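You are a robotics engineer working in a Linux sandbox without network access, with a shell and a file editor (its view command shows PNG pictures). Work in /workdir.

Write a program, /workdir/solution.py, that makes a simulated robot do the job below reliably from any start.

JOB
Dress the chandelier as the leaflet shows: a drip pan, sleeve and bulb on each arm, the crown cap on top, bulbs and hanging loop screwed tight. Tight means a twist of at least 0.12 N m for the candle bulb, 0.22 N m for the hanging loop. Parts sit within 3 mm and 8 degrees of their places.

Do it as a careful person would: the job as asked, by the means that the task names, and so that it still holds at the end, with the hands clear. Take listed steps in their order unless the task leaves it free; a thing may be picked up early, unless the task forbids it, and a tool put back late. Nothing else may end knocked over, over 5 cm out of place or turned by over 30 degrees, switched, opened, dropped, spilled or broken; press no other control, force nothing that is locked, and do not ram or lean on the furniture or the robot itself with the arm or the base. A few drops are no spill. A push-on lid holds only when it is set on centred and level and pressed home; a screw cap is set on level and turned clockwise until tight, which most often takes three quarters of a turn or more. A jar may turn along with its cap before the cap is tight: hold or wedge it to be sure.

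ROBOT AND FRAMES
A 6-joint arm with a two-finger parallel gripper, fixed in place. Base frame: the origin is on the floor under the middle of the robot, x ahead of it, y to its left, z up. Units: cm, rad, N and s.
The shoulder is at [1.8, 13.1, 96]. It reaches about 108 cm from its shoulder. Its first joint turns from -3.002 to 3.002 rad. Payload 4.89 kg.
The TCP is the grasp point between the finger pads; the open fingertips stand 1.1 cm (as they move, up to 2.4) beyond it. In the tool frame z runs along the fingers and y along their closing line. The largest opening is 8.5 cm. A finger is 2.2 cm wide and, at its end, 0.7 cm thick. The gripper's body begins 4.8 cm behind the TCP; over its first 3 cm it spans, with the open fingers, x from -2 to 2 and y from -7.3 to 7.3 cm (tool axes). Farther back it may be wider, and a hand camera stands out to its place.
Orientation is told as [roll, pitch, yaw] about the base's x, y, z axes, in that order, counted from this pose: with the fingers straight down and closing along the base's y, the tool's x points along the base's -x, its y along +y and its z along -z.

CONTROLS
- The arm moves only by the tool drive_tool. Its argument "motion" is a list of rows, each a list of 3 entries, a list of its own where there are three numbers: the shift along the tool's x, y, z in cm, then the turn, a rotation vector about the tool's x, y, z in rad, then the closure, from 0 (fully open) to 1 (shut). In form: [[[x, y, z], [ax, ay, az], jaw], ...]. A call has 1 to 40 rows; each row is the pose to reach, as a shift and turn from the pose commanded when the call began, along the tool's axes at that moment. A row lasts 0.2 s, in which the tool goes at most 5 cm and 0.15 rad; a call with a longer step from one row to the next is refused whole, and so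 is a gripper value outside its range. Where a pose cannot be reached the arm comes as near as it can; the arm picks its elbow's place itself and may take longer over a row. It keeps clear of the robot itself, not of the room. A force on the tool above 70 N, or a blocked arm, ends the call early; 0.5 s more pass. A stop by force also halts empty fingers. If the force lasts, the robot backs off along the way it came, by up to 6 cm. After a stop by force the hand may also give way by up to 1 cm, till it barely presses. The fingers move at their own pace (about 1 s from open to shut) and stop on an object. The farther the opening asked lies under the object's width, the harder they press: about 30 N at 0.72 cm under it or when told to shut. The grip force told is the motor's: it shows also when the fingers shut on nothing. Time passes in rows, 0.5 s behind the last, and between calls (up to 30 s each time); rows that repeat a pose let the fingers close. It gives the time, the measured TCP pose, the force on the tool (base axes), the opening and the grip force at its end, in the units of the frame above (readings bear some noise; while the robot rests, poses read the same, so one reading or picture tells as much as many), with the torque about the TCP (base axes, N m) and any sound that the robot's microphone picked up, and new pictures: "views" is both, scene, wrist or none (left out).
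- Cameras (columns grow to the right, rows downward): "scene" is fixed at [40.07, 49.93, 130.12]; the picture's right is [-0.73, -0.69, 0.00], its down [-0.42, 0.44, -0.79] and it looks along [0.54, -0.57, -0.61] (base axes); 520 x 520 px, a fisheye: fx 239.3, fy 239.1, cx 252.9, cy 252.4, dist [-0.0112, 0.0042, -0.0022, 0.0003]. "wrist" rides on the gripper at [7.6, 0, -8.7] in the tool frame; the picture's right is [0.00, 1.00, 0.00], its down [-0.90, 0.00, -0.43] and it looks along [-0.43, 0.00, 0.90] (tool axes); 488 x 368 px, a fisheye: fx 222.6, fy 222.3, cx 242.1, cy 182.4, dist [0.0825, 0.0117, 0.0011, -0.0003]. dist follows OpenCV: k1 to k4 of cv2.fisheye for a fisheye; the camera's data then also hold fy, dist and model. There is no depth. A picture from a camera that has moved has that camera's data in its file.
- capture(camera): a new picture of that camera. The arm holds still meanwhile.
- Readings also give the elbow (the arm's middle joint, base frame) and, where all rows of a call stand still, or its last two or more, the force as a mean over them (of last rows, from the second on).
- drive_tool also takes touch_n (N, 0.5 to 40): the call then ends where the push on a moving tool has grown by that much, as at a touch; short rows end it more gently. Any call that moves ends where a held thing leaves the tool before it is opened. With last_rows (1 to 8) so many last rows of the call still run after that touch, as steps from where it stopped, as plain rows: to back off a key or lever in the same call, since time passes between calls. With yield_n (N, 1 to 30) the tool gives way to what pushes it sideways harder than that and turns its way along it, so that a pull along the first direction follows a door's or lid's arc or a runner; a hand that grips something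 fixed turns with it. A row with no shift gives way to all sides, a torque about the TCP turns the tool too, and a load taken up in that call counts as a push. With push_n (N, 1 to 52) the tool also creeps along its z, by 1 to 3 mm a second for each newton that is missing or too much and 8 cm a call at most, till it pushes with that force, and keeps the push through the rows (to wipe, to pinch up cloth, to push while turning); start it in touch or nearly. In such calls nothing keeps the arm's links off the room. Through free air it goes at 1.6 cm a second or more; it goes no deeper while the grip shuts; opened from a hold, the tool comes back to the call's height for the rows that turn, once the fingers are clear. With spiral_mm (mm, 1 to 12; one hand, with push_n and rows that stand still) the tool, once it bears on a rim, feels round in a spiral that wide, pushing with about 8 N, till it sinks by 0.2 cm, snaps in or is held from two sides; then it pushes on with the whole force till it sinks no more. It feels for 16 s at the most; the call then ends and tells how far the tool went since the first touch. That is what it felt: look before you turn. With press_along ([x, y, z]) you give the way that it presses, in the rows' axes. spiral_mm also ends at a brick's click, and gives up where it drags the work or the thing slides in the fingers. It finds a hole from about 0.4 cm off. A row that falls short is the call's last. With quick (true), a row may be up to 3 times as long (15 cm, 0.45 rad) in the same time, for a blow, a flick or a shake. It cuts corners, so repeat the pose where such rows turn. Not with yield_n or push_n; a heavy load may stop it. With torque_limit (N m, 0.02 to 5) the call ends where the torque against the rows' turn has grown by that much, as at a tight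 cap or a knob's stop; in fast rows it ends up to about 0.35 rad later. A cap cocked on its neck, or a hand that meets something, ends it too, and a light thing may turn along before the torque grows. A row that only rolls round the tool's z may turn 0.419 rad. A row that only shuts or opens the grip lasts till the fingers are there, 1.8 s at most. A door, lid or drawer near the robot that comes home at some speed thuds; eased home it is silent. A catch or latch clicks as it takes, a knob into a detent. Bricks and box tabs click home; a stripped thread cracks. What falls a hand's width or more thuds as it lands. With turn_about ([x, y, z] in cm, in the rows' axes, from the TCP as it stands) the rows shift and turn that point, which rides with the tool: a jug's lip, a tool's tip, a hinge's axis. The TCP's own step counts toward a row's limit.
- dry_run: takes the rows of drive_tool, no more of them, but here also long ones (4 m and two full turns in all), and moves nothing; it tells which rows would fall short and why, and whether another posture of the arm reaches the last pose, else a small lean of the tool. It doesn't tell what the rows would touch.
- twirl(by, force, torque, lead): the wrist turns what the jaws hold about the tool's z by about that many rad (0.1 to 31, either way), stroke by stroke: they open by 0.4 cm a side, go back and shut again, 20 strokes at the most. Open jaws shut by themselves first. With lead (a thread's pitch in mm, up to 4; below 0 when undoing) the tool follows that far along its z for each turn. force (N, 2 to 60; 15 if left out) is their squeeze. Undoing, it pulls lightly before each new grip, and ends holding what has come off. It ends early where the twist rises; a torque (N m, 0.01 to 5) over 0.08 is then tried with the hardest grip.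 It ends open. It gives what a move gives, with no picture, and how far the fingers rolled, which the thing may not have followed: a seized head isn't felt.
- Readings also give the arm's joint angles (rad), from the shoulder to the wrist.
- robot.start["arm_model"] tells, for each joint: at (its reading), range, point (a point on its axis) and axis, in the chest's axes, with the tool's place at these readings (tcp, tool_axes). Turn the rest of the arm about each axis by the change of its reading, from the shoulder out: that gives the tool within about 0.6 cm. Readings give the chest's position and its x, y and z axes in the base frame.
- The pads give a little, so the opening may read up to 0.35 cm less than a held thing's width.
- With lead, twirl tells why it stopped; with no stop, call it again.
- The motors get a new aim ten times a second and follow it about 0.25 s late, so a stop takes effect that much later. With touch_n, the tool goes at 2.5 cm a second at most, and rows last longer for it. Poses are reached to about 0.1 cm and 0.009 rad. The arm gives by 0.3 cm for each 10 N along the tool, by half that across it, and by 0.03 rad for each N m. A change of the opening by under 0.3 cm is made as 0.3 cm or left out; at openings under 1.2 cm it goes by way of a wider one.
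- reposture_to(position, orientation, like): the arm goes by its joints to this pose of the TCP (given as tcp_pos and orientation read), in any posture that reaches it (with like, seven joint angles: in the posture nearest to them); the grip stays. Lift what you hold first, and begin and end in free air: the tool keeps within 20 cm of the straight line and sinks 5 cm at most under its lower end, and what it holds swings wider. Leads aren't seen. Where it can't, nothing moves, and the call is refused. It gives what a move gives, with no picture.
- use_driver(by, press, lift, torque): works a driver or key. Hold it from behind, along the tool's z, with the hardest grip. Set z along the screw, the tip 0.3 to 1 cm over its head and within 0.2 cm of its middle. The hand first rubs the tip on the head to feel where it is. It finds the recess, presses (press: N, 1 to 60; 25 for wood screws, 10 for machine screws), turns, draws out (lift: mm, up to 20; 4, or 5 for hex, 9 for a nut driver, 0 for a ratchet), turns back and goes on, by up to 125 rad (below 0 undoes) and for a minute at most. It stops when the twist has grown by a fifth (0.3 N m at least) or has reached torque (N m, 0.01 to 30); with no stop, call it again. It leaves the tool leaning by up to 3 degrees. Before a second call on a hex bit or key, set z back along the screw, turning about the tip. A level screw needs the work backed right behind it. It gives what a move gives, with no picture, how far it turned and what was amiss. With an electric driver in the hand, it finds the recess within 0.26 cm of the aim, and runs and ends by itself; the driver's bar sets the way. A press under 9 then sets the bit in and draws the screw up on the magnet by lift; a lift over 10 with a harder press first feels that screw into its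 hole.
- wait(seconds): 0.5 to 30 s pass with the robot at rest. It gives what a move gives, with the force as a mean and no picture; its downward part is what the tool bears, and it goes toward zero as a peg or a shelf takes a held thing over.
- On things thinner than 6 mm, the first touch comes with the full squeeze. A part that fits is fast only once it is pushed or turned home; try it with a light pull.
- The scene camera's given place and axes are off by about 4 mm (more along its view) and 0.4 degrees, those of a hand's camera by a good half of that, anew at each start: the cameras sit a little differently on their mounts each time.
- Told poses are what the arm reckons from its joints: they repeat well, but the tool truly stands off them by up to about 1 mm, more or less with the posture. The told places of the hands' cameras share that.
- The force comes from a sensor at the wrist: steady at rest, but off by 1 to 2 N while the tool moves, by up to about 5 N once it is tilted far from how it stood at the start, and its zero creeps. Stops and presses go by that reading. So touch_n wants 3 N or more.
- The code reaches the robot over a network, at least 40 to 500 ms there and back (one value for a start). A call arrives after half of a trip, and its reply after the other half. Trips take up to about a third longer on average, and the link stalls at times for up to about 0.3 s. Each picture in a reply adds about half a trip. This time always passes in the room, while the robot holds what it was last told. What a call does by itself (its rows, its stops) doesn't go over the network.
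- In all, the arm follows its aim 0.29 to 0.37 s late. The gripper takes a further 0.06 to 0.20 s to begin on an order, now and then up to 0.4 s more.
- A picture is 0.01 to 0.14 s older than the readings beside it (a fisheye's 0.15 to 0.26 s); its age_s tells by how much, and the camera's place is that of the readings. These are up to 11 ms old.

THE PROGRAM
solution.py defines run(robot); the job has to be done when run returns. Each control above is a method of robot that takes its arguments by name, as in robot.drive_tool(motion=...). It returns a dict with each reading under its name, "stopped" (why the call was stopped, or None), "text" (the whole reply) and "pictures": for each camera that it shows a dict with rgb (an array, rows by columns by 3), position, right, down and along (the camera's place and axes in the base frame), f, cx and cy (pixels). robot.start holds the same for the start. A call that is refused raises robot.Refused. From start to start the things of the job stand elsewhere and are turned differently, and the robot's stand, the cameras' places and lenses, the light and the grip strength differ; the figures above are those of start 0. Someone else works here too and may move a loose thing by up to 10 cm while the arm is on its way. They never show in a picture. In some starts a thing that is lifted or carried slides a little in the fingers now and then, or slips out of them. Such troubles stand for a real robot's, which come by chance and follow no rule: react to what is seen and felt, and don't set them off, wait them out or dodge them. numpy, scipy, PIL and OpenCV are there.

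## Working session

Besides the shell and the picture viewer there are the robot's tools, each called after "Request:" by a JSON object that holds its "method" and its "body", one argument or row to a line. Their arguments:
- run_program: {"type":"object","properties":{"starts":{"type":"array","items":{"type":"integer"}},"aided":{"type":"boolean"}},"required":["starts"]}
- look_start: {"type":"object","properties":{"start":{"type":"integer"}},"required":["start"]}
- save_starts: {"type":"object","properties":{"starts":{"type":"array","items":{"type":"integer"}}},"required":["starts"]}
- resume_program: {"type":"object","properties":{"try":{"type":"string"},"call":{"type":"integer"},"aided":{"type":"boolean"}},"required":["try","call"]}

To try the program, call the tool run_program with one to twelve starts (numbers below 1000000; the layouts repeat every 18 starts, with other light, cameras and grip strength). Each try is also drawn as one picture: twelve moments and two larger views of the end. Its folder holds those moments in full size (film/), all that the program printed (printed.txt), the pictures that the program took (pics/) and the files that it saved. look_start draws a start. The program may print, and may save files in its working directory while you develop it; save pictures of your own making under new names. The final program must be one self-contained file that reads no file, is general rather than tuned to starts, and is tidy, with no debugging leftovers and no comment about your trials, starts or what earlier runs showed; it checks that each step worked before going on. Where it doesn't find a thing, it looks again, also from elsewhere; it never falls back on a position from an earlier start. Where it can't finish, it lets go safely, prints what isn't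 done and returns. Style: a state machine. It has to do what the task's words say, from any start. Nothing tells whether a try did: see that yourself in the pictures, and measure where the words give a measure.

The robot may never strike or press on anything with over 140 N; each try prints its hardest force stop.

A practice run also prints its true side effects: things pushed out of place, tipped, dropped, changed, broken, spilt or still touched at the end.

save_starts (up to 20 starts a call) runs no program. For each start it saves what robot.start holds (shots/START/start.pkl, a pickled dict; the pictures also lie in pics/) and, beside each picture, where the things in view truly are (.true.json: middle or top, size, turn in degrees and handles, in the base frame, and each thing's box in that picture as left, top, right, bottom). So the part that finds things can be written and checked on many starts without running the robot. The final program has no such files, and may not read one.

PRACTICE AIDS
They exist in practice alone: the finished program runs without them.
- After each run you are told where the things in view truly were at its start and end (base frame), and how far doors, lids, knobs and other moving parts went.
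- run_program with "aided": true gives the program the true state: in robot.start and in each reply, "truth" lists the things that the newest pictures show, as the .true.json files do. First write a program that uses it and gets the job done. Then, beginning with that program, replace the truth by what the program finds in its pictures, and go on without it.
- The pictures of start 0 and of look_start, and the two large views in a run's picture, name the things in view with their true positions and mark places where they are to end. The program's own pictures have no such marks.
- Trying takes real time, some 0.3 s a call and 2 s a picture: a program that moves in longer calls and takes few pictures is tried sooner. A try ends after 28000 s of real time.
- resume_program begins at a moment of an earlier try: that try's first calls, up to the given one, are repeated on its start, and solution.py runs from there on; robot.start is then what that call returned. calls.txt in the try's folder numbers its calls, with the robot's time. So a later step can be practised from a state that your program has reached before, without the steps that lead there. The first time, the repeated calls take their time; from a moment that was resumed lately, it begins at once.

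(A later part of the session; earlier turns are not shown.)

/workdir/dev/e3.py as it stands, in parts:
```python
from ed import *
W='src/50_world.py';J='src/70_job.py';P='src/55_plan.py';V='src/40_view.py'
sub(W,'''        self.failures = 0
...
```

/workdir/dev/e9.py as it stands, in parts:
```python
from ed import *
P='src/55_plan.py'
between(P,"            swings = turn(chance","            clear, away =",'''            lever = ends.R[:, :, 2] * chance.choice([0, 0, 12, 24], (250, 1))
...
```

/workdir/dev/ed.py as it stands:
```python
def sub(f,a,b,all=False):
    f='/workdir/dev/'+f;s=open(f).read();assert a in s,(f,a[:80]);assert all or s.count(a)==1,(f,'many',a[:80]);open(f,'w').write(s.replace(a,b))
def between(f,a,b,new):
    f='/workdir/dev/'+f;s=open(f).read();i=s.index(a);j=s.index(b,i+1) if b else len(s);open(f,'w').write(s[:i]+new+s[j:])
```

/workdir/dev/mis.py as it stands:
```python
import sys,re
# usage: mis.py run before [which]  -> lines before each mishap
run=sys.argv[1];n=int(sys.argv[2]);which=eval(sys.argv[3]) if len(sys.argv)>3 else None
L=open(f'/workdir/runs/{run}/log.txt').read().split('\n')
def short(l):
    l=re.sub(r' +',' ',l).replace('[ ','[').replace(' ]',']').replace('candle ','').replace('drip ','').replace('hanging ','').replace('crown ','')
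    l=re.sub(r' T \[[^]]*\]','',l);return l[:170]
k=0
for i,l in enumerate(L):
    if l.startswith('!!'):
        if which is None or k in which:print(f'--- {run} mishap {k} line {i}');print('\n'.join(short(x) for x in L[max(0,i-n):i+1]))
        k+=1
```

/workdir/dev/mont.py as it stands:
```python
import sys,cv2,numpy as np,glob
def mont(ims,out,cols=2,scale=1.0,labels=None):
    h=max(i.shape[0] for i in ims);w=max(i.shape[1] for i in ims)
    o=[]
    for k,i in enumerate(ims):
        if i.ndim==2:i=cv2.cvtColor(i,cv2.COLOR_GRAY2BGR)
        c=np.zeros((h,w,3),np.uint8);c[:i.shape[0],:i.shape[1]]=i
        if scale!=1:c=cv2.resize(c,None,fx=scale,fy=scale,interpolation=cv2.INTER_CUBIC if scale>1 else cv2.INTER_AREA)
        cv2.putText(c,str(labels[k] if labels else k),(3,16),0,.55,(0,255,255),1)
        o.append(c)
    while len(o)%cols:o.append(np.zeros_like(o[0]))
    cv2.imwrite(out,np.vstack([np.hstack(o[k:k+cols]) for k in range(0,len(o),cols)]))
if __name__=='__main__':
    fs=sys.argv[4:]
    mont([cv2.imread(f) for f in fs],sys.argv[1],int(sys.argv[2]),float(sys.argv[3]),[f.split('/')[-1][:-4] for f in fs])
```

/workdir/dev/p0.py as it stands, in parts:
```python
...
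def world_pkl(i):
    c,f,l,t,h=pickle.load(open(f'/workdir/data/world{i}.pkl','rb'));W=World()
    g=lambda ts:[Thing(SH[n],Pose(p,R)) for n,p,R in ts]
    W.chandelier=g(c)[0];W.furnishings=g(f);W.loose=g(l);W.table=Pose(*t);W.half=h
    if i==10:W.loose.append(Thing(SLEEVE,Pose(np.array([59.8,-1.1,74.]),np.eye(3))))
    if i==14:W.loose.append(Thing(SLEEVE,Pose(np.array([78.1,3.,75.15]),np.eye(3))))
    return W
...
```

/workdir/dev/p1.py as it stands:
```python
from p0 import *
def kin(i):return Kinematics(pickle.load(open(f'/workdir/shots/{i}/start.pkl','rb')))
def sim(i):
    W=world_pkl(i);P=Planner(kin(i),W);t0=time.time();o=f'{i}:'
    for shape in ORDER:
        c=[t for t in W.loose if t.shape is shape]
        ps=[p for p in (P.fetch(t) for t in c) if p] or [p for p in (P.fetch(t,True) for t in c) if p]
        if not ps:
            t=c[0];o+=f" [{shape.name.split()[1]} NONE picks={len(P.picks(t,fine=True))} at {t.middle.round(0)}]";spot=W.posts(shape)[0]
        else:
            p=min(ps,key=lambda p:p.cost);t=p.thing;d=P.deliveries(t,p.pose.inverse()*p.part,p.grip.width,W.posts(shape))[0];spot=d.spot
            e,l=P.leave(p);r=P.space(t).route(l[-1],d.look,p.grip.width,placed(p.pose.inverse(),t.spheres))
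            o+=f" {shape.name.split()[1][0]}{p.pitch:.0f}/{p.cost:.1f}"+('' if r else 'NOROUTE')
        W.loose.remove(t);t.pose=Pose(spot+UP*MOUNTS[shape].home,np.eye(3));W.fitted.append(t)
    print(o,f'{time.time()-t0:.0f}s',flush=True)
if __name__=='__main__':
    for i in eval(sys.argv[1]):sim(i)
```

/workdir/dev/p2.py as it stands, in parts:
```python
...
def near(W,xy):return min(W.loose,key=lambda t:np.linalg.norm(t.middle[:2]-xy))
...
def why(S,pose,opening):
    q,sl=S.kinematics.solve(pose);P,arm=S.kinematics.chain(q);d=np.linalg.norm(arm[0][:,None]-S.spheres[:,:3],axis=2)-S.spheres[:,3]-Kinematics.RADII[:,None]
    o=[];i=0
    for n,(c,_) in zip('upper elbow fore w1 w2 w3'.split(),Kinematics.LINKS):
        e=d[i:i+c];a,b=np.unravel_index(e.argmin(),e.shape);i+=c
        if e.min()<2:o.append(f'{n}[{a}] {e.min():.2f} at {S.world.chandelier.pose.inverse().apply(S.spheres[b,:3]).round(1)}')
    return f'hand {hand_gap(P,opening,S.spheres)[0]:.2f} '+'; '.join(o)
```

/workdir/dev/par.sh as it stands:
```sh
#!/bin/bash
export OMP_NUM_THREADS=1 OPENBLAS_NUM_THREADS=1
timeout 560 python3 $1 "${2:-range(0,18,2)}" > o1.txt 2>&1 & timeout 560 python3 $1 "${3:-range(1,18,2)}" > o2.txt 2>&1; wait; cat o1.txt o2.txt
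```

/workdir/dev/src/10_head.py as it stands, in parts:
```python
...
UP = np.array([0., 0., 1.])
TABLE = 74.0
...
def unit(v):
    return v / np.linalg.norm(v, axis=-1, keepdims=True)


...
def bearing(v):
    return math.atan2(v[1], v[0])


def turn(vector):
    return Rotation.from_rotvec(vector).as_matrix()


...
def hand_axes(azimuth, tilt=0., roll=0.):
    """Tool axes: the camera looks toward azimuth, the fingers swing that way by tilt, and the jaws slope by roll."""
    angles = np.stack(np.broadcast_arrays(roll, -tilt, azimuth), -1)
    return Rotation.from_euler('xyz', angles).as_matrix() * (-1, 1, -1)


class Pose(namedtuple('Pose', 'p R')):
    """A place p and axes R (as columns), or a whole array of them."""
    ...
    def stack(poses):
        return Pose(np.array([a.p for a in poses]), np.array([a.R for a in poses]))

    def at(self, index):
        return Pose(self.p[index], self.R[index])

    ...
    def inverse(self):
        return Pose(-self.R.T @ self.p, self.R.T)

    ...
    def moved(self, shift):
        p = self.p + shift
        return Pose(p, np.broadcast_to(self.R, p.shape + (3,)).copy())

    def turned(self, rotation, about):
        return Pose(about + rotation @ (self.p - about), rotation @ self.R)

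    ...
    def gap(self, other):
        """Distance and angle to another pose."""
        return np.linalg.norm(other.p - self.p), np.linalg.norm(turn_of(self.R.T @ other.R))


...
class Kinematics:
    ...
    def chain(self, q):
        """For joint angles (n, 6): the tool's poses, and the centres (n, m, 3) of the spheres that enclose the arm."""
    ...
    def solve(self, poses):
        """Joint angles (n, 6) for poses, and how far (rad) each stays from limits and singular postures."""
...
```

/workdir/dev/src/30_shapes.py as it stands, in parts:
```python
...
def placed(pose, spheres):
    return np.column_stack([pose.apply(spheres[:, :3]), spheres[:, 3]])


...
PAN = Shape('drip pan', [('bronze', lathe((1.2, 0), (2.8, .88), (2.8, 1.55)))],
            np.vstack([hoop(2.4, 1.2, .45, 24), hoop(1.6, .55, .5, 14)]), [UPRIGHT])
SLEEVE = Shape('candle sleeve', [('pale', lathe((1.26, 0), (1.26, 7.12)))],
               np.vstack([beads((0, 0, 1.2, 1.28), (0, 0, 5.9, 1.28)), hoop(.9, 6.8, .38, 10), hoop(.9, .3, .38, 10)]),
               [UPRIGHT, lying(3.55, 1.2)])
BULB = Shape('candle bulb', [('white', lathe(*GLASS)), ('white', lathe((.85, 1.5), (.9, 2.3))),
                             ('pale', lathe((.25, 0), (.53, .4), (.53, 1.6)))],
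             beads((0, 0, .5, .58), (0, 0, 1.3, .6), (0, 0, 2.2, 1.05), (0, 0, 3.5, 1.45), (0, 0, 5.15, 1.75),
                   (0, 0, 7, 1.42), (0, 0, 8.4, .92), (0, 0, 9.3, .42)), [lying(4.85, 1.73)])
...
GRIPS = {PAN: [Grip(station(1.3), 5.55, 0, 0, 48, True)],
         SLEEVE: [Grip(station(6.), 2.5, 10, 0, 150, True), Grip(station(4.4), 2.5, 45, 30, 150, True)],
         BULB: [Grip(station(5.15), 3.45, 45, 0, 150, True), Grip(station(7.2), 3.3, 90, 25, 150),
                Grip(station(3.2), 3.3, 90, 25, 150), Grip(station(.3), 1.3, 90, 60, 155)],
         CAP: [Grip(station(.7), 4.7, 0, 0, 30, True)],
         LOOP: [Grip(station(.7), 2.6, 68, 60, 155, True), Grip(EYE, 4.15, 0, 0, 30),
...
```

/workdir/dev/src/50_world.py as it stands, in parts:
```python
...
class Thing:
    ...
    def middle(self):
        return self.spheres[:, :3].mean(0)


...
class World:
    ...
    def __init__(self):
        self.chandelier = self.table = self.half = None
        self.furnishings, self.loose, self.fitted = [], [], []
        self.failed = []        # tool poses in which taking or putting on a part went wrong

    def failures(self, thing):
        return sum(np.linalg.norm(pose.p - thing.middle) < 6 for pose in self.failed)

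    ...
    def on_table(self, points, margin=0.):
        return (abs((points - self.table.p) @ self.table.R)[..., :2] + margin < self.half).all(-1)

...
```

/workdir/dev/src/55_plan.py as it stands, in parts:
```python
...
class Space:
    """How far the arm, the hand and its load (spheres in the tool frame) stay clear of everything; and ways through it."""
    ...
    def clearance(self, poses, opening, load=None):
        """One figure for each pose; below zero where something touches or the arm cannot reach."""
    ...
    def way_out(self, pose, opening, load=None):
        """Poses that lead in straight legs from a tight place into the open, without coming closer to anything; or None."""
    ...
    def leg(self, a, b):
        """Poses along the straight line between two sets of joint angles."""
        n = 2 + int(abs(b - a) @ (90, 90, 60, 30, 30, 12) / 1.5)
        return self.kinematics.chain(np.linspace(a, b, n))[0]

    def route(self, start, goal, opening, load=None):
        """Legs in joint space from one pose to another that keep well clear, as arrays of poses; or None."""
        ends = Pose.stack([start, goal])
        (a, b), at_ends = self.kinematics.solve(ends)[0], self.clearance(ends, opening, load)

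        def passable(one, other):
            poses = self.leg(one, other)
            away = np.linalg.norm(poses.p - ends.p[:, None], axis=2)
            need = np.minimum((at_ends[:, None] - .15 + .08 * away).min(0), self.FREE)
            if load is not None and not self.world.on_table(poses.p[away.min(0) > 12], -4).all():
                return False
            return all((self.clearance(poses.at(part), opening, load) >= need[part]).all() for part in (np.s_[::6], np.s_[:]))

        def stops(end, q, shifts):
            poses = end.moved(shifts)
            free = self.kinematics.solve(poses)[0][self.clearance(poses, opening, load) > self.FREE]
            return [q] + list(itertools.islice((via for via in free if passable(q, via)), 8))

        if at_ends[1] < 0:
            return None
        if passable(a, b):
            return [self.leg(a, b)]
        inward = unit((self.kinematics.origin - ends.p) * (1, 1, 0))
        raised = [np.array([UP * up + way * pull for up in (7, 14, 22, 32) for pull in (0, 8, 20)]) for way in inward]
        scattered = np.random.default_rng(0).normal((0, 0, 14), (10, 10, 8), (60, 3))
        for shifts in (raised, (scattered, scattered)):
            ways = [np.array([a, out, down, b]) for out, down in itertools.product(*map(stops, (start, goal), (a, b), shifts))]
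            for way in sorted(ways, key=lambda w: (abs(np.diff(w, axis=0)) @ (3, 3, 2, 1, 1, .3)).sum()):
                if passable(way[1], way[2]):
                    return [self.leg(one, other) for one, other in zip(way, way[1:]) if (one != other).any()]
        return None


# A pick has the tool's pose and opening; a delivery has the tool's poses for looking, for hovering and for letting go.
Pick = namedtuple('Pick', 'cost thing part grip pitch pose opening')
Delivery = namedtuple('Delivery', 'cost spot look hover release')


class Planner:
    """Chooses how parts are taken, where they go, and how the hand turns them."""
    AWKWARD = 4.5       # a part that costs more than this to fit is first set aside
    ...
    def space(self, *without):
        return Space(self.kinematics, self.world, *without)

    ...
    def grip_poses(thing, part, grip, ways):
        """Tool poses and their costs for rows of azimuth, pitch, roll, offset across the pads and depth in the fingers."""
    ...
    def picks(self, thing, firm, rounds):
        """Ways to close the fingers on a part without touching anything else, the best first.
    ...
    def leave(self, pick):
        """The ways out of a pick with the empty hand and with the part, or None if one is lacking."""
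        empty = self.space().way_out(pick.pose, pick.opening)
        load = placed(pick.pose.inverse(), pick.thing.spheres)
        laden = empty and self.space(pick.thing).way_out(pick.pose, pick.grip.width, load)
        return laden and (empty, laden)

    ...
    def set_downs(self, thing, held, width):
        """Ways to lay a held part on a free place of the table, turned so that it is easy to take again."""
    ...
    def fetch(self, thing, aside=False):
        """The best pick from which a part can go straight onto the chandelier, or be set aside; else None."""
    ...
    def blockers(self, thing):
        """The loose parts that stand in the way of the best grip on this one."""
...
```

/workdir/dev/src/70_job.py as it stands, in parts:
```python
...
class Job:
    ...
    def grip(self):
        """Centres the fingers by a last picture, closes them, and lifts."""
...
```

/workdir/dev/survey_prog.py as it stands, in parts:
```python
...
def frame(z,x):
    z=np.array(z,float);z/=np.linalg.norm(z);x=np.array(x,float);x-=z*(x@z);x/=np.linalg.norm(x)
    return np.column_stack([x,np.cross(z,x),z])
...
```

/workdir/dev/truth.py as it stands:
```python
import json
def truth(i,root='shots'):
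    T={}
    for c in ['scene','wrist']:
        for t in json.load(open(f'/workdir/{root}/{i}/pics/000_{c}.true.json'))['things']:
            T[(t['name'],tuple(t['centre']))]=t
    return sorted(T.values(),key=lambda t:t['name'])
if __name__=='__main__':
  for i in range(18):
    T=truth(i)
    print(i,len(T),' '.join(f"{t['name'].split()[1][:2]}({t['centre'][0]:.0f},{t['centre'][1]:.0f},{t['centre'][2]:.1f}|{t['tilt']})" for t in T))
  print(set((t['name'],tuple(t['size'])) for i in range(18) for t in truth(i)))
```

View /workdir/dev/m.png

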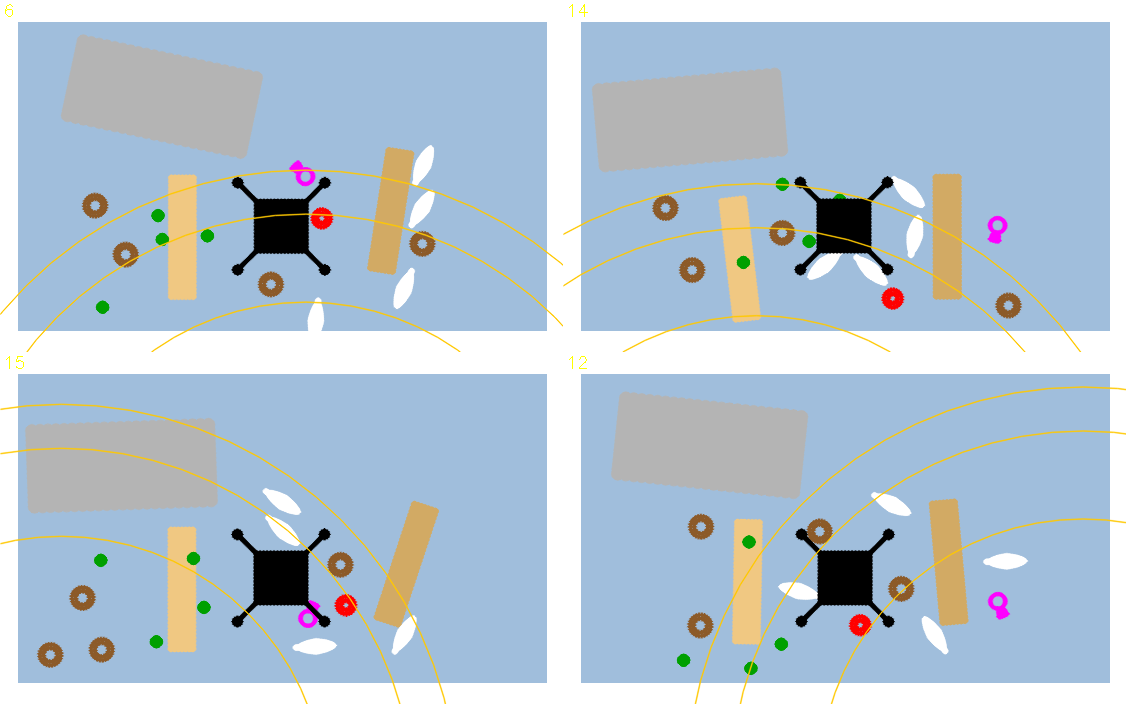

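```bash
cd /workdir/dev; cat lib.py; cat > q1.py <<'E'
from p2 import *
for i,xy in eval(sys.argv[1]):
    W=world_pkl(i);t=near(W,xy);P=Planner(kin(i),W);t0=time.time();p=P.fetch(t,True);print(i,t.shape.name,f'{time.time()-t0:.1f}s',p and (round(p.cost,1),p.grip.frame.p[2],round(p.pitch),p.opening))
    if not p:continue
    e,l=P.leave(p);load=placed(p.pose.inverse(),t.spheres);held=p.pose.inverse()*p.part
    home=Pose(np.array([50,-10,109.]),hand_axes(-.3))
    S=P.space();t0=time.time();r=S.route(home,e[-1],p.opening);print('  in',r and len(r),f'{time.time()-t0:.1f}s',S.clearance(e[-1],p.opening),P.kinematics.solve(e[-1]),why(S,e[-1],p.opening))
    S=P.space(t);t0=time.time();ds=P.set_downs(t,held,p.grip.width);print('  downs',len(ds),f'{time.time()-t0:.1f}s', S.clearance(l[-1],p.grip.width,load),P.kinematics.solve(l[-1]),why(S,l[-1],p.grip.width))
    for d in ds[:3]:
        t0=time.time();r=S.route(l[-1],d.look,p.grip.width,load);print('   out',r and len(r),f'{time.time()-t0:.1f}s',S.clearance(d.look,p.grip.width,load),P.kinematics.solve(d.look)[0])
    ps=S.leg(P.kinematics.solve(l[-1])[0][0],P.kinematics.solve(home)[0][0]);t0=time.time();S.clearance(ps,3,load);print('  per pose ms',(time.time()-t0)/len(ps.p)*1000,len(ps.p))
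E
./par.sh q1.py "[(6,(69,-63)),(14,(92,-19))]" "[(15,(48,-56)),(12,(93,-58))]"
```

```text
import glob,pickle,sys,time
sys.path.insert(0,'/workdir/dev')
for f in sorted(glob.glob('/workdir/dev/src/*.py')):exec(compile(open(f).read(),f,'exec'))
from truth import truth
from mont import mont
np.set_printoptions(precision=3,suppress=True,linewidth=220)
def load(path,skip=0):
    S=pickle.load(open(path,'rb'))[skip:];V=[];blue=None
    for s in S:
        v=View(s,blue,Pose(s['tcp'],s['R']) if 'scene' not in str(s['tag']) else None,s.get('w',8.5));v.raw=s['rgb'];v.tag=s['tag'];V.append(v)
        if v.tool is not None:blue=v.blue
    return V
def survey(i):return load(f'/workdir/data/survey{i}.pkl',2)
def draw(v,items=(),spheres=None,k=2,mask=None):
    im=cv2.resize(v.raw[:,:,::-1],None,fx=k,fy=k,interpolation=cv2.INTER_CUBIC)
    if mask is not None:im[cv2.resize(mask,None,fx=k,fy=k,interpolation=cv2.INTER_NEAREST)==0,2]=110
    for shape,pose,col in items:
        p=v.outline(shape,pose)[0]
        for u in np.rint((v.pixels(p)+.5)*k-.5).astype(int):
            if 0<=u[0]<im.shape[1] and 0<=u[1]<im.shape[0]:im[u[1],u[0]]=col
    if spheres is not None:
        for s in spheres:
            u=(v.pixels(s[:3])+.5)*k-.5;cv2.circle(im,(int(u[0]*16),int(u[1]*16)),int(16*k*s[3]*v.focal[0]/np.linalg.norm(s[:3]-v.camera.p)),(0,255,0),1,cv2.LINE_AA,4)
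    return im

KIND={'pan':PAN,'sleeve':SLEEVE,'cap':CAP,'bulb':BULB,'loop':LOOP}
def rect(v,o,u,w,ur,wr,res=.03,grid=1):
    a,b=np.meshgrid(np.arange(*ur,res),np.arange(wr[1],wr[0],-res))
    im=cv2.remap(v.raw[:,:,::-1].copy(),v.pixels(o+a[...,None]*u+b[...,None]*w).astype(np.float32),None,cv2.INTER_CUBIC)
    f=lambda x,y:(int(round((x-ur[0])/res)),int(round((wr[1]-y)/res)))
    for x in np.arange(math.ceil(ur[0]),ur[1],grid):
        for y in np.arange(math.ceil(wr[0]),wr[1],grid):cv2.circle(im,f(x,y),1,(0,0,255) if x%5==0 or y%5==0 else (0,255,255),-1)
    return im,f
MID={'drip pan':.8,'candle sleeve':3.55,'candle bulb':4.85,'crown cap':.75,'hanging loop':3.}

def world_of(i):
    V=survey(i);W=World();assert W.find_chandelier(V)
    f,seat=calibrate(W.chandelier.pose,V);W.chandelier.pose=f.pose;W.find_furnishings(V)
    return V,W,not W.find_parts(V)
6 hanging loop 9.0s (np.float64(8.9), np.float64(0.7), 99, 4.4)
  in 2 0.0s 1.6621550890121652 (array([[-0.937,  1.372,  0.177,  1.561,  1.37 ,  2.227]]), array([0.027])) hand 1.73 w2[0] 1.86 at [ 0.   0.  25.5]
  downs 132 0.0s 1.7437026714896675 (array([[-0.923,  1.34 ,  0.217,  1.499,  1.353,  2.201]]), array([0.067])) hand 2.26 
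   out None 0.2s 2.0 [[-1.47   0.767  1.31   2.009  1.704 -0.069]]
   out None 0.2s 2.0 [[-1.467  0.789  1.256  1.936  1.672  0.285]]
   out None 0.2s 2.0 [[-1.546  0.837  1.2    2.043  1.422  2.644]]
  per pose ms 0.06298069815033848 206
14 candle sleeve 8.1s (np.float64(10.0), np.float64(6.0), -3, 3.2)
  in None 0.1s 1.6604016304016114 (array([[-0.327,  1.319,  0.226,  1.677,  1.634,  0.938]]), array([0.076])) hand 1.66 
  downs 143 0.0s 1.496818827379117 (array([[-0.355,  1.344,  0.154,  1.597,  1.432,  0.784]]), array([0.004])) hand 2.32 
   out None 0.1s 2.0 [[0.229 0.745 1.214 1.875 1.641 0.374]]
   out None 0.1s 2.0 [[0.24  0.735 1.24  1.919 1.665 0.037]]
   out None 0.1s 2.0 [[0.214 0.748 1.204 1.85  1.61  0.708]]
  per pose ms 0.048251441829112354 181
15 hanging loop 4.2s (np.float64(4.7), np.float64(3.9), -14, 5.25)
  in 2 0.1s 2.0 (array([[-1.2  ,  0.511,  1.796,  2.517,  1.439,  2.588]]), array([0.426])) hand 2.16 
  downs 75 0.1s 1.688960361480713 (array([[-1.188,  0.549,  1.799,  2.432,  1.424,  2.641]]), array([0.373])) hand 1.69 
   out 3 0.1s 2.0 [[-1.236  0.513  1.779  2.187  1.346  1.13 ]]
   out 3 0.1s 2.0 [[-1.249  0.478  1.867  2.322  1.324  1.475]]
   out 2 0.1s 2.0 [[-1.246  0.449  1.949  2.462  1.331  1.837]]
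  per pose ms 0.06241375400174049 124
12 drip pan 1.4s None
```

```bash
cd /workdir/dev; cat > q2.py <<'E'
from p2 import *
W=world_pkl(12);t=near(W,(93,-58));P=Planner(kin(12),W)
print([(x.shape.name,x.middle.round(1),round(np.linalg.norm(x.middle[:2]-(6,0)),1)) for x in W.loose if x.shape in (PAN,SLEEVE)])
print(len(P.picks(t,False,24)))
W2=copy.copy(W);W2.loose=[t];P2=Planner(kin(12),W2);ps=P2.picks(t,False,24);print(len(ps))
for p in ps[:5]:print(p.cost,p.pitch,p.opening,P.kinematics.solve(p.pose),why(P.space(t),p.pose,p.opening),bool(P2.leave(p)))
p=P2.fetch(t,True);print(p and p.cost,[x.middle for x in P.blockers(t)])
E
python3 q2.py; grep -n "^!!\|pick aside\|^== survey" ../runs/025_start30/log.txt | cut -c1-150; python3 mis.py 025_start30 12 [0]
```

```text
[('drip pan', array([ 47.3, -44.1,  75. ]), np.float64(60.5)), ('candle sleeve', array([ 96.8, -27.9,  77.6]), np.float64(95.0)), ('drip pan', array([ 65.9, -57.2,  75. ]), np.float64(82.8)), ('drip pan', array([ 93. , -35.8,  75. ]), np.float64(94.1)), ('candle sleeve', array([ 74.6, -31.6,  77.6]), np.float64(75.5)), ('drip pan', array([ 92.8, -58.3,  75. ]), np.float64(104.6)), ('candle sleeve', array([ 81.5, -26.1,  77.6]), np.float64(79.9)), ('candle sleeve', array([ 81.9, -54.8,  78.9]), np.float64(93.6))]
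0
0
None []
1:== survey call 0 clock 0  fitted 0 
26:   pick aside=True cost 2.4 h 5.15 w 3.45 pitch 75 open 5.2 at [ 70.33 -43.44  75.73]
48:   pick aside=True cost 1.0 h 5.15 w 3.45 pitch 110 open 5.2 at [ 49.6  -63.31  75.73]
70:   pick aside=True cost 1.2 h 0.3 w 1.3 pitch 90 open 3.1 at [ 39.62 -33.53  75.73]
80:!! MISHAP grip Mishap('the fingers missed the candle bulb')
83:== survey call 75 clock 267.6 candle bulb fitted 0 
103:   pick aside=True cost 1.2 h 0.3 w 1.3 pitch 90 open 3.1 at [ 45.61 -33.8   75.73]
128:   pick aside=False cost 0.6 h 1.3 w 5.55 pitch 0 open 7.3 at [ 47.26 -44.08  74.96]
157:   pick aside=False cost 1.2 h 1.3 w 5.55 pitch 10 open 7.3 at [ 92.84 -35.67  74.96]
185:   pick aside=False cost 1.6 h 1.3 w 5.55 pitch -20 open 7.3 at [ 65.8  -57.08  74.96]
210:!! MISHAP choose Mishap('no drip pan is within reach')
212:== survey call 179 clock 617.5 drip pan fitted 3 
229:!! MISHAP choose Mishap('no drip pan is within reach')
231:== survey call 203 clock 677.5 drip pan fitted 3 
247:!! MISHAP choose Mishap('no drip pan is within reach')
249:== survey call 226 clock 738.8 drip pan fitted 3 
266:!! MISHAP choose Mishap('no drip pan is within reach')
268:== survey call 250 clock 793.9 drip pan fitted 3 
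286:!! MISHAP choose Mishap('no drip pan is within reach')
288:== survey call 275 clock 857.0 drip pan fitted 3 
305:!! MISHAP choose Mishap('no drip pan is within reach')
307:== survey call 299 clock 913.0 drip pan fitted 3 
323:!! MISHAP choose Mishap('no drip pan is within reach')
--- 025_start30 mishap 0 line 79
== choose call 66 clock 234.4 bulb fitted 0 
== approach call 66 clock 234.4 bulb fitted 0 
 pick aside=True cost 1.2 h 0.3 w 1.3 pitch 90 open 3.1 at [39.62 -33.53 75.73]
 #67 n3 [11.87 -63.87 82.38] e [-0. -0.17 -0.07] [-4 3 1] F [-0.2 1.4 0.7] w 3.17 0.1 
 #68 n39 [30.18 -47.93 83.04] e [-0.07 0.05 0.12] [-3 -5 8] F [-0.1 0.6 0.] w 3.17 0.1 
 #69 n34 [37.03 -29.64 82.77] e [-0.14 0.08 0.22] [4 -4 8] F [0. -0.4 0.1] w 3.17 0.2 
 near pic22 bulb match 0.84 seen 1.00 at [39.69 -33.59 75.73] moved [0.06 -0.05 0.] [-0. -0. 0.] T[39.5, -33.6, 75.7] -7.0 90 d=[-0.19 -0.01 -0.03]
 #71 n17 touch_ [37.21 -29.76 76.99] e [-0.01 0.01 -0.06] [-4 0 -2] F [-0.1 0.1 0.6] w 3.17 0.0 
== grip call 71 clock 258.7 bulb fitted 0 
 near pic23 bulb match 0.02 seen 0.50 at [39.69 -33.69 75.73] moved [-0.07 -0.15 0.] [0. 0. 1.1] T[45.5, -33.9, 75.7] -146.0 90 d=[5.81 -0.21 -0.03]
 #73 n3 [37.21 -29.76 76.99] e [-0.01 0.01 -0.06] [-4 0 -2] F [-0.2 0.4 0.4] w 0.89 0.0 
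 #74 n3 [37.2 -29.76 76.99] e [-0.02 0.01 -0.06] [-4 0 -2] F [-0.1 0.4 0.9] w 0.6 0.0 
!! MISHAP grip Mishap('the fingers missed the bulb')
```

```bash
cd /workdir/dev; cat > q2.py <<'E'
from p2 import *
W=world_pkl(12);t=near(W,(93,-58));P=Planner(kin(12),W);K=P.kinematics
print(K.origin,K.low,K.high,t.pose.p)
W2=copy.copy(W);W2.loose=[t];P2=Planner(kin(12),W2);S=P2.space(t);S1=P.space(t)
g=GRIPS[PAN][0]._replace(most=70)
for pitch in (-35,-40,-45,-50,-55,-60,-65):
    ways=np.array([[a,pitch,0,o,d] for a in range(0,360,2) for o in (0,) for d in (1.2,)],float)
    poses,c,w=P.grip_poses(t,t.pose,g,ways)
    if not len(w):print(pitch,'no sound');continue
    q,sl=K.solve(poses);i=np.argmax(q[:,2]);cl=S.clearance(poses,6.5);j=cl.argmax()
    print(pitch,len(w),'maxq3',q[i].round(2),sl[i].round(2),'best',cl[j].round(2),w[j,0],q[j].round(2),poses.p[j],why(S1,poses.at(j),6.5))
for pitch in (35,40,45,50,55,60,65):
    ways=np.array([[a,pitch,0,o,d] for a in range(0,360,2) for o in (0,) for d in (1.2,)],float)
    poses,c,w=P.grip_poses(t,t.pose,g,ways)
    if not len(w):print(pitch,'no sound');continue
    q,sl=K.solve(poses);i=np.argmax(q[:,2]);cl=S.clearance(poses,6.5);j=cl.argmax()
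    print(pitch,len(w),'maxq3',q[i].round(2),sl[i].round(2),'best',cl[j].round(2),w[j,0],q[j].round(2),poses.p[j],why(S1,poses.at(j),6.5))
E
python3 q2.py
```

```text
[ 6.02  0.   95.99] [-2.967 -1.658  0.035 -1.152 -2.967 -3.054] [2.967 1.955 2.862 4.765 2.967 3.054] [ 92.829 -58.261  74.   ]
-35 180 maxq3 [-0.75  1.52  0.24  2.36  1.45  2.97] 0.05 best -4.13 152.0 [-0.76  1.53  0.23  2.34  1.4   2.9 ] [ 92.396 -58.043  76.492] hand -1.21 fore[9] -4.22 at [ 0.  -0.  18.6]; w1[1] -1.17 at [ -0.  -13.4  15.6]; w2[0] 1.95 at [14. -0. 15.]; w3[5] 0.61 at [ 10.3 -21.9   8.1]
-40 180 maxq3 [-0.75  1.47  0.4   2.56  1.43  2.97] 0.04 best -4.22 150.0 [-0.76  1.47  0.4   2.55  1.41  2.94] [ 92.344 -57.996  76.459] hand -1.31 fore[9] -4.44 at [-0.   0.  16.9]; w1[1] -2.37 at [-0.  -5.7 14.4]; w2[0] 1.03 at [14.  -0.  12.6]; w3[5] -0.31 at [ 10.3 -21.9   8.1]
-45 180 maxq3 [-0.76  1.45  0.49  2.72  1.42  2.98] 0.03 best -3.07 178.0 [-0.85  1.58  0.19  2.36  1.02  2.48] [ 92.221 -58.254  76.408] hand -0.13 fore[9] -3.07 at [-5.6  0.  15.2]; w1[3] -1.84 at [  0.  -14.   14.2]; w2[3] -2.63 at [  0.6 -14.   15.6]; w3[5] -0.78 at [  9.3 -22.    8.1]
-50 180 maxq3 [-0.76  1.46  0.55  2.86  1.4   3.  ] 0.02 best -3.14 176.0 [-0.85  1.55  0.32  2.56  0.98  2.55] [ 92.186 -58.231  76.34 ] hand -0.51 fore[9] -3.01 at [-14.   -0.   14.2]; w1[3] -1.66 at [-0.  -5.9 11.1]; w2[3] -3.14 at [  0.  -14.   14.2]; w3[5] -1.82 at [  9.3 -22.    8.1]
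-55 180 maxq3 [-0.76  1.48  0.57  2.99  1.38  3.01] 0.01 best -3.23 172.0 [-0.85  1.54  0.41  2.76  0.99  2.66] [ 92.183 -58.185  76.255] hand -1.29 fore[9] -3.11 at [-5.8 -0.  11.9]; w1[3] -3.15 at [-0.  -6.4  8.6]; w2[4] -3.23 at [  0.  -14.   14.2]; w3[5] -3.08 at [  9.3 -22.    8.1]
-60 180 maxq3 [-0.77  1.51  0.56  3.11  1.37  3.02] -0.01 best -4.08 172.0 [-0.86  1.58  0.38  2.87  0.94  2.71] [ 92.218 -58.189  76.155] hand -1.49 fore[9] -3.42 at [-13.2   0.    8.4]; w1[3] -3.46 at [ 0.  -7.1  6. ]; w2[5] -4.04 at [  0.  -14.   14.2]; w3[1] -4.08 at [  0.  -14.   14.2]
-65 180 maxq3 [-0.76  1.56  0.53  3.21  1.4   3.06] -0.05 best -4.47 166.0 [-0.85  1.61  0.41  3.06  1.01  2.84] [ 92.251 -58.131  76.076] hand -2.48 fore[9] -4.15 at [-6.8  0.   6.7]; w1[3] -4.33 at [ 0.  -7.6  4.3]; w2[0] -4.47 at [ 2.8 -5.   0.3]; w3[5] -4.73 at [  9.7 -21.2   7.2]
35 180 maxq3 [-0.75  1.52  0.24  2.36  1.45 -0.18] 0.09 best -4.13 332.0 [-0.76  1.53  0.23  2.34  1.4  -0.24] [ 92.396 -58.043  76.492] hand -1.10 fore[9] -4.22 at [ 0.  -0.  18.6]; w1[1] -1.17 at [ -0.  -13.4  15.6]; w2[0] 1.95 at [14. -0. 15.]; w3[5] 0.61 at [ 10.3 -21.9   8.1]
40 180 maxq3 [-0.75  1.47  0.4   2.56  1.43 -0.17] 0.25 best -4.22 330.0 [-0.76  1.47  0.4   2.55  1.41 -0.2 ] [ 92.344 -57.996  76.459] hand -0.71 fore[9] -4.44 at [-0.   0.  16.9]; w1[1] -2.37 at [-0.  -5.7 14.4]; w2[0] 1.03 at [14.  -0.  12.6]; w3[5] -0.31 at [ 10.3 -21.9   8.1]
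45 180 maxq3 [-0.76  1.45  0.49  2.72  1.42 -0.16] 0.34 best -3.07 358.0 [-0.85  1.58  0.19  2.36  1.02 -0.66] [ 92.221 -58.254  76.408] hand -0.14 fore[9] -3.07 at [-5.6  0.  15.2]; w1[3] -1.84 at [  0.  -14.   14.2]; w2[3] -2.63 at [  0.6 -14.   15.6]; w3[5] -0.78 at [  9.3 -22.    8.1]
50 180 maxq3 [-0.76  1.46  0.55  2.86  1.4  -0.15] 0.4 best -3.14 356.0 [-0.85  1.55  0.32  2.56  0.98 -0.59] [ 92.186 -58.231  76.34 ] hand -1.04 fore[9] -3.01 at [-14.   -0.   14.2]; w1[3] -1.66 at [-0.  -5.9 11.1]; w2[3] -3.14 at [  0.  -14.   14.2]; w3[5] -1.82 at [  9.3 -22.    8.1]
55 180 maxq3 [-0.76  1.48  0.57  2.99  1.38 -0.13] 0.42 best -3.23 352.0 [-0.85  1.54  0.41  2.76  0.99 -0.48] [ 92.183 -58.185  76.255] hand -1.90 fore[9] -3.11 at [-5.8 -0.  11.9]; w1[3] -3.15 at [-0.  -6.4  8.6]; w2[4] -3.23 at [  0.  -14.   14.2]; w3[5] -3.08 at [  9.3 -22.    8.1]
60 180 maxq3 [-0.77  1.51  0.56  3.11  1.37 -0.12] 0.4 best -4.08 352.0 [-0.86  1.58  0.38  2.87  0.94 -0.43] [ 92.218 -58.189  76.155] hand -2.00 fore[9] -3.42 at [-13.2   0.    8.4]; w1[3] -3.46 at [ 0.  -7.1  6. ]; w2[5] -4.04 at [  0.  -14.   14.2]; w3[1] -4.08 at [  0.  -14.   14.2]
65 180 maxq3 [-0.76  1.56  0.53  3.21  1.4  -0.08] 0.36 best -4.47 346.0 [-0.85  1.61  0.41  3.06  1.01 -0.3 ] [ 92.251 -58.131  76.076] hand -2.47 fore[9] -4.15 at [-6.8  0.   6.7]; w1[3] -4.33 at [ 0.  -7.6  4.3]; w2[0] -4.47 at [ 2.8 -5.   0.3]; w3[5] -4.73 at [  9.7 -21.2   7.2]
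```

```bash
cd /workdir/dev; cat > q3.py <<'E'
from p2 import *
W=world_pkl(12);t=near(W,(93,-58));P=Planner(kin(12),W);K=P.kinematics
W2=copy.copy(W);W2.loose=[];S=Space(K,W2)
print(W.chandelier.pose.p,np.degrees(bearing(W.chandelier.pose.R[:,0])),W.furnishings[0].pose.p,W.furnishings[1].pose.p)
rng=np.random.default_rng(0)
def best(target,ext,opening):
    X=np.column_stack([rng.uniform(-np.pi,np.pi,3000),rng.uniform(-1.45,1.45,3000),rng.uniform(-1.3,1.3,3000)])
    for s in (.3,.15,.08,.04,.02,.01,0):
        R=hand_axes(*X.T);poses=Pose(target-R[:,:,2]*ext,R);c=S.clearance(poses,opening);sl=K.solve(poses)[1];c=np.where(c<-8,-9+sl,c)
        o=np.argsort(-c)[:60];b=X[o[0]],c[o[0]],poses.at(o[0]);X=np.vstack([X[o],*(X[o]+rng.normal(size=(15,60,3))*s)])
    return b
for ext,z in ((2.5,76.),(9,75.5)):
  print('ext',ext)
  for y in range(-66,-42,3):
    print(y,' '.join(f'{best(np.array([x,y,z]),ext,0 if ext<3 else 3.4)[1]:5.1f}' for x in range(84,100,3)),flush=True)
for ext,tg in ((2.5,(90.8,-57.3,76)),(6.5,(92.8,-58.3,75.3)),(9,(92.8,-58.3,75.3))):
    X,c,p=best(np.array(tg),ext,0 if ext<3 else 3.4);print(ext,c,K.solve(p),p.R[:,2],why(S,p,0))
E
python3 q3.py
```

```text
[ 60.101 -46.6    74.001] 44.921834630972285 [ 36.558 -50.169  73.999] [ 82.29  -45.739  74.   ]
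ext 2.5
-66  -0.1  -1.5  -2.3  -4.6  -9.2  -9.2
-63   0.8  -0.9  -1.8  -2.7  -9.2  -9.2
-60   0.5  -0.4  -1.6  -2.4  -3.9  -9.2
-57   0.3  -0.3  -1.4  -2.1  -3.1  -5.0
-54   0.5  -0.0  -1.3  -2.0  -2.7  -3.5
-51   0.5   0.7   0.2  -0.5  -1.5  -2.6
-48   0.5   1.0   1.0   0.9  -0.1  -1.5
-45   0.6   1.1   1.1   1.1   1.0   0.1
ext 9
-66   2.0   2.0   1.4  -0.7  -1.6  -2.8
-63   2.0   2.0   1.8  -0.1  -1.4  -2.4
-60   2.0   2.0   2.0   0.6  -1.0  -1.9
-57   2.0   2.0   2.0   1.0  -0.1  -1.2
-54   2.0   2.0   2.0   2.0   1.7   0.5
-51   2.0   2.0   2.0   2.0   2.0   2.0
-48   2.0   2.0   2.0   2.0   2.0   2.0
-45   2.0   2.0   2.0   2.0   2.0   2.0
2.5 -1.6157878049779715 (array([[-0.857,  1.518,  0.152,  2.02 ,  1.055, -2.862]]), array([0.002])) [ 0.568  0.097 -0.817] hand 1.99 fore[9] -1.59 at [-5.  -0.  20.1]; w1[3] 0.53 at [ -0.  -13.4  15.6]; w2[0] -1.62 at [ 0.  -5.3 18.8]
6.5 -0.9390523481218489 (array([[-0.853,  1.483,  0.155,  2.021,  1.111, -0.195]]), array([0.005])) [ 0.555  0.04  -0.831] hand 3.00 fore[9] -0.94 at [-4.9 -0.  20.4]; w1[3] 1.33 at [ 0.  -4.9 20.4]; w2[0] -0.94 at [ 0.  -4.9 20.4]
9 0.8444910293374841 (array([[-0.851,  1.44 ,  0.158,  1.945,  1.154, -2.251]]), array([0.008])) [ 0.509  0.033 -0.86 ] hand 3.00 fore[9] 0.84 at [-3.7  0.  21.7]; w2[0] 0.85 at [ 0.  -3.8 21.7]
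```

```bash
cd /workdir/dev; cp -r src src_025; python3 - <<'E'
from ed import *
between('src/55_plan.py','    def route(self','\n\n# A pick has','''    def route(self, start, goal, opening, load=None):
        """Legs in joint space from one pose to another that keep well clear, as arrays of poses; or None.

        Where the straight way is barred, trees of detours grow upward from both ends until a leg joins them."""
        ends, chance = Pose.stack([start, goal]), self.world.chance
        trees, at_ends = [[[q]] for q in self.kinematics.solve(ends)[0]], self.clearance(ends, opening, load)

        def free(poses):
            away = np.linalg.norm(poses.p - ends.p[:, None], axis=2)
            need = np.minimum((at_ends[:, None] - .15 + .08 * away).min(0), margin)
            over_table = load is None or self.world.on_table(poses.p, -4) | (away.min(0) < 12)
            return (self.clearance(poses, opening, load) >= need) & over_table

        def passable(one, other):
            poses = self.leg(one, other)
            return free(poses.at(np.s_[::6])).all() and free(poses).all()

        def highest(tree):
            heights = self.kinematics.chain(np.array([path[-1] for path in tree]))[0].p[:, 2]
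            return [tree[i] for i in np.argsort(chance.normal(0, 4, len(tree)) - np.minimum(heights, TABLE + 36))[:9]]

        def branches(tree, end, first):
            if first:
                inward = unit((self.kinematics.origin - end.p) * (1, 1, 0))
                shifts = np.array([UP * up + inward * pull for up in (7, 14, 22, 32) for pull in (0, 8, 20)])
                paths = [tree[0] + [q] for q in self.kinematics.solve(end.moved(shifts))[0]]
            else:
                paths = [path + [path[-1] + chance.normal((0, -.08, 0, 0, 0, 0), (.08, .08, .12, .2, .2, .4)) * size]
                         for size in chance.choice([.2, .5, 1, 2], 20) for path in highest(tree)]
            reached = free(self.kinematics.chain(np.array([path[-1] for path in paths]))[0])
            return list(itertools.islice((path for path in itertools.compress(paths, reached) if passable(*path[-2:])), 8))

        for count, margin in enumerate(np.linspace(self.FREE, .8, 24) if at_ends[1] >= 0 else ()):
            pairs = sorted(itertools.product(*map(highest, trees)),
                           key=lambda pair: (abs(np.diff(pair[0] + pair[1][::-1], axis=0)) @ (3, 3, 2, 1, 1, .3)).sum())
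            way, legs = next((out + back[::-1] for out, back in pairs if passable(out[-1], back[-1])), None), []
            while way:
                skip = next((k for k in range(len(way) - 1, 1, -1) if count > 1 and passable(way[0], way[k])), 1)
                legs, way = legs + [self.leg(way[0], way[skip])], way[skip:]
                if len(way) == 1:
                    return legs
            for tree, end in zip(trees, (start, goal)):
                tree += branches(tree, end, count == 0)
        return None
''')
sub('src/50_world.py','''went wrong

''','''went wrong
        self.chance = np.random.default_rng(0)

''')
E
cat > q4.py <<'E'
from p2 import *
rng=np.random.default_rng(1)
for i,xy in eval(sys.argv[1]):
  for rep in range(5):
    W=world_pkl(i);t=near(W,xy);P=Planner(kin(i),W)
    if i==15:
        t.pose=t.pose.turned(turn(UP*-.3*(rep%2)),t.middle).moved(np.array([.4,-.2,0])*(rep%2))
    t.pose=t.pose.moved(rng.normal(size=3)*(.1,.1,0))
    t0=time.time();p=P.fetch(t,True);o=f'{i} {t.shape.name} {time.time()-t0:.1f}s '+str(p and (round(p.cost,1),p.grip.frame.p[2],round(p.pitch),p.opening))
    if not p:print(o);continue
    e,l=P.leave(p);load=placed(p.pose.inverse(),t.spheres);held=p.pose.inverse()*p.part
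    home=Pose(np.array([50,-10,109.]),hand_axes(-.3))
    def show(S,r,w,ld):return f' {r and len(r)} legs '+(f'len {sum(len(x.p) for x in r)} min {min(S.clearance(x,w,ld).min() for x in r):.2f} top {max(x.p[:,2].max() for x in r):.0f}' if r else '')+f' {time.time()-t0:.1f}s'
    S=P.space();t0=time.time();r=S.route(home,e[-1],p.opening);o+=' | in'+show(S,r,p.opening,None)
    S=P.space(t);ds=P.set_downs(t,held,p.grip.width)
    for d in ds[:2]:
        t0=time.time();r=S.route(l[-1],d.look,p.grip.width,load);o+=' | out'+show(S,r,p.grip.width,load)
    print(o.replace('np.float64',''),flush=True)
E
./par.sh q4.py "[(6,(69,-63))]" "[(14,(92,-19)),(15,(48,-56))]"
```

```text
6 hanging loop 9.0s ((8.6), (0.7), 99, 4.4) | in 2 legs len 214 min 1.53 top 116 0.1s | out 2 legs len 164 min 1.72 top 101 0.2s | out 2 legs len 151 min 1.38 top 93 0.2s
6 hanging loop 8.1s None
6 hanging loop 8.9s ((9.5), (0.7), 99, 4.4) | in 2 legs len 212 min 1.77 top 112 0.0s | out 2 legs len 165 min 1.69 top 101 0.1s | out 2 legs len 149 min 1.69 top 104 0.1s
6 hanging loop 9.2s ((8.7), (0.7), 99, 4.4) | in 2 legs len 214 min 1.62 top 112 0.0s | out 2 legs len 157 min 1.51 top 104 0.1s | out 2 legs len 149 min 1.51 top 104 0.1s
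6 hanging loop 8.7s ((9.6), (0.7), 99, 4.4) | in 2 legs len 211 min 1.79 top 112 0.0s | out 2 legs len 161 min 1.63 top 101 0.2s | out 3 legs len 183 min 1.63 top 115 0.3s
14 candle sleeve 7.2s None
14 candle sleeve 8.6s ((9.2), (6.0), -2, 3.2) | in 2 legs len 184 min 1.50 top 118 0.0s | out 3 legs len 176 min 1.43 top 110 0.1s | out 3 legs len 153 min 1.39 top 109 0.2s
14 candle sleeve 7.4s ((6.7), (6.0), -5, 3.2) | in 2 legs len 186 min 1.59 top 111 0.1s | out 3 legs len 182 min 1.37 top 140 0.2s | out 2 legs len 138 min 1.54 top 113 0.1s
14 candle sleeve 10.9s None
14 candle sleeve 10.5s None
15 hanging loop 4.0s ((4.8), (3.9), -14, 5.25) | in 2 legs len 134 min 2.00 top 109 0.1s | out 3 legs len 51 min 1.70 top 90 0.1s | out 2 legs len 34 min 1.43 top 89 0.1s
15 hanging loop 3.9s ((4.1), (0.7), 132, 3.7) | in 2 legs len 220 min 1.90 top 110 0.1s | out 2 legs len 318 min 1.46 top 136 0.2s | out 3 legs len 284 min 1.54 top 113 0.2s
15 hanging loop 3.8s ((4.6), (3.9), -13, 5.25) | in 2 legs len 132 min 2.00 top 109 0.1s | out 3 legs len 48 min 1.67 top 90 0.1s | out 3 legs len 51 min 1.67 top 90 0.1s
15 hanging loop 4.1s ((4.0), (0.7), 135, 3.7) | in 2 legs len 234 min 1.75 top 110 0.1s | out 3 legs len 303 min 1.34 top 105 0.2s | out 3 legs len 275 min 1.34 top 112 0.2s
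15 hanging loop 3.7s ((4.7), (3.9), -14, 5.25) | in 2 legs len 133 min 2.00 top 109 0.1s | out 3 legs len 55 min 0.96 top 90 0.1s | out 3 legs len 54 min 0.96 top 90 0.1s
```

```bash
cd /workdir/dev; cat > q5.py <<'E'
from p2 import *
rng=np.random.default_rng(1)
for i,xy in eval(sys.argv[1]):
  for rep in range(6):
    W=world_pkl(i);t=near(W,xy);P=Planner(kin(i),W)
    t.pose=t.pose.moved(rng.normal(size=3)*(.1,.1,0))
    if i==14 and rep%2:W.loose=[x for x in W.loose if x.shape is not BULB]
    ps=P.picks(t,False,24);o=f'{i} {t.middle} n={len(ps)}';tried=[]
    for p in ps:
        if any(np.dot(p.pose.gap(q),(.3,1))<.15 for q in tried):continue
        tried.append(p.pose);S=P.space(t);load=placed(p.pose.inverse(),t.spheres)
        o+=f'\n    {p.cost:.1f} h{p.grip.frame.p[2]} p{p.pitch:.0f} o{p.opening:.1f} c{S.clearance(p.pose,p.opening):.2f} q3 {P.kinematics.solve(p.pose)[0][0,2]:.2f} e{bool(P.space().way_out(p.pose,p.opening))} l{bool(S.way_out(p.pose,p.grip.width,load))} {why(S,p.pose,p.opening)}'
        if len(tried)>1:break
    print(o,flush=True)
E
./par.sh q5.py "[(6,(69,-63))]" "[(14,(92,-19))]"
```

```text
6 [ 69.529 -62.472  74.993] n=30
    9.5 h0.7 p99 o4.4 c0.04 q3 0.16 eTrue lTrue hand 0.04 w1[4] 1.62 at [ 0.  -3.8 21.7]; w2[0] 0.05 at [ 0.   0.  25.5]; w3[5] 1.47 at [  0. -14.  15.]
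6 [ 69.364 -62.464  74.993] n=0
6 [ 69.441 -62.496  74.993] n=12
    10.0 h0.7 p99 o4.4 c0.02 q3 0.16 eTrue lTrue hand 0.03 w1[4] 1.62 at [ 0.  -3.8 21.7]; w2[0] 0.02 at [ 0.   0.  25.5]; w3[5] 1.45 at [  0. -14.  15.]
6 [ 69.524 -62.551  74.993] n=36
    8.7 h0.7 p99 o4.4 c0.07 q3 0.15 eTrue lTrue hand 0.07 w1[4] 1.72 at [ 0.  -3.8 21.7]; w2[0] 0.08 at [ 0.   0.  25.5]; w3[5] 1.48 at [  0. -14.  15.]
6 [ 69.421 -62.57   74.993] n=24
    9.6 h0.7 p99 o4.4 c0.04 q3 0.15 eTrue lTrue hand 0.04 w1[4] 1.77 at [ 0.  -3.8 21.7]; w2[0] 0.04 at [ 0.   0.  25.5]; w3[5] 1.47 at [  0.6 -14.   15.6]
6 [ 69.554 -62.55   74.993] n=33
    8.7 h0.7 p99 o4.4 c0.07 q3 0.15 eTrue lTrue hand 0.08 w1[4] 1.70 at [ 0.  -3.8 21.7]; w2[0] 0.07 at [ 0.   0.  25.5]; w3[5] 1.50 at [  0. -14.  15.]
14 [ 92.254 -18.803  78.364] n=355
    6.9 h6.0 p-2 o3.2 c0.23 q3 0.19 eFalse lTrue hand 0.25 w3[5] 0.23 at [ 4.9  0.  20.4]
14 [ 92.09  -18.794  78.364] n=199
    6.9 h6.0 p-2 o3.2 c0.20 q3 0.16 eFalse lTrue hand 0.21 w3[5] 0.20 at [ 5.   0.  20.1]
    9.2 h6.0 p-3 o3.2 c0.11 q3 0.17 eTrue lTrue hand 0.11 w3[5] 0.29 at [ 4.9  0.  20.4]
14 [ 92.166 -18.827  78.364] n=456
    6.9 h6.0 p-2 o3.2 c0.21 q3 0.19 eFalse lTrue hand 0.22 w3[5] 0.21 at [ 4.9  0.  20.4]
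14 [ 92.249 -18.882  78.364] n=483
    6.8 h6.0 p-2 o3.2 c0.21 q3 0.20 eFalse lTrue hand 0.22 w3[5] 0.21 at [ 4.9  0.  20.4]
    9.1 h6.0 p-2 o3.2 c0.10 q3 0.16 eTrue lTrue hand 0.10 w3[5] 0.39 at [ 4.9  0.  20.4]
14 [ 92.146 -18.901  78.364] n=316
    7.3 h6.0 p-1 o3.2 c0.21 q3 0.19 eFalse lTrue hand 0.22 w3[5] 0.21 at [ 4.9  0.  20.4]
    9.2 h6.0 p-2 o3.2 c0.07 q3 0.21 eFalse lTrue hand 0.07 w3[5] 0.27 at [ 4.9  0.  20.4]
14 [ 92.28  -18.881  78.364] n=440
    6.3 h6.0 p-2 o3.2 c0.22 q3 0.19 eFalse lTrue hand 0.22 w3[5] 0.22 at [ 4.9  0.  20.4]
    7.6 h6.0 p-1 o3.6 c0.20 q3 0.16 eFalse lTrue hand 0.21 w3[5] 0.20 at [ 4.9  0.  20.4]
```

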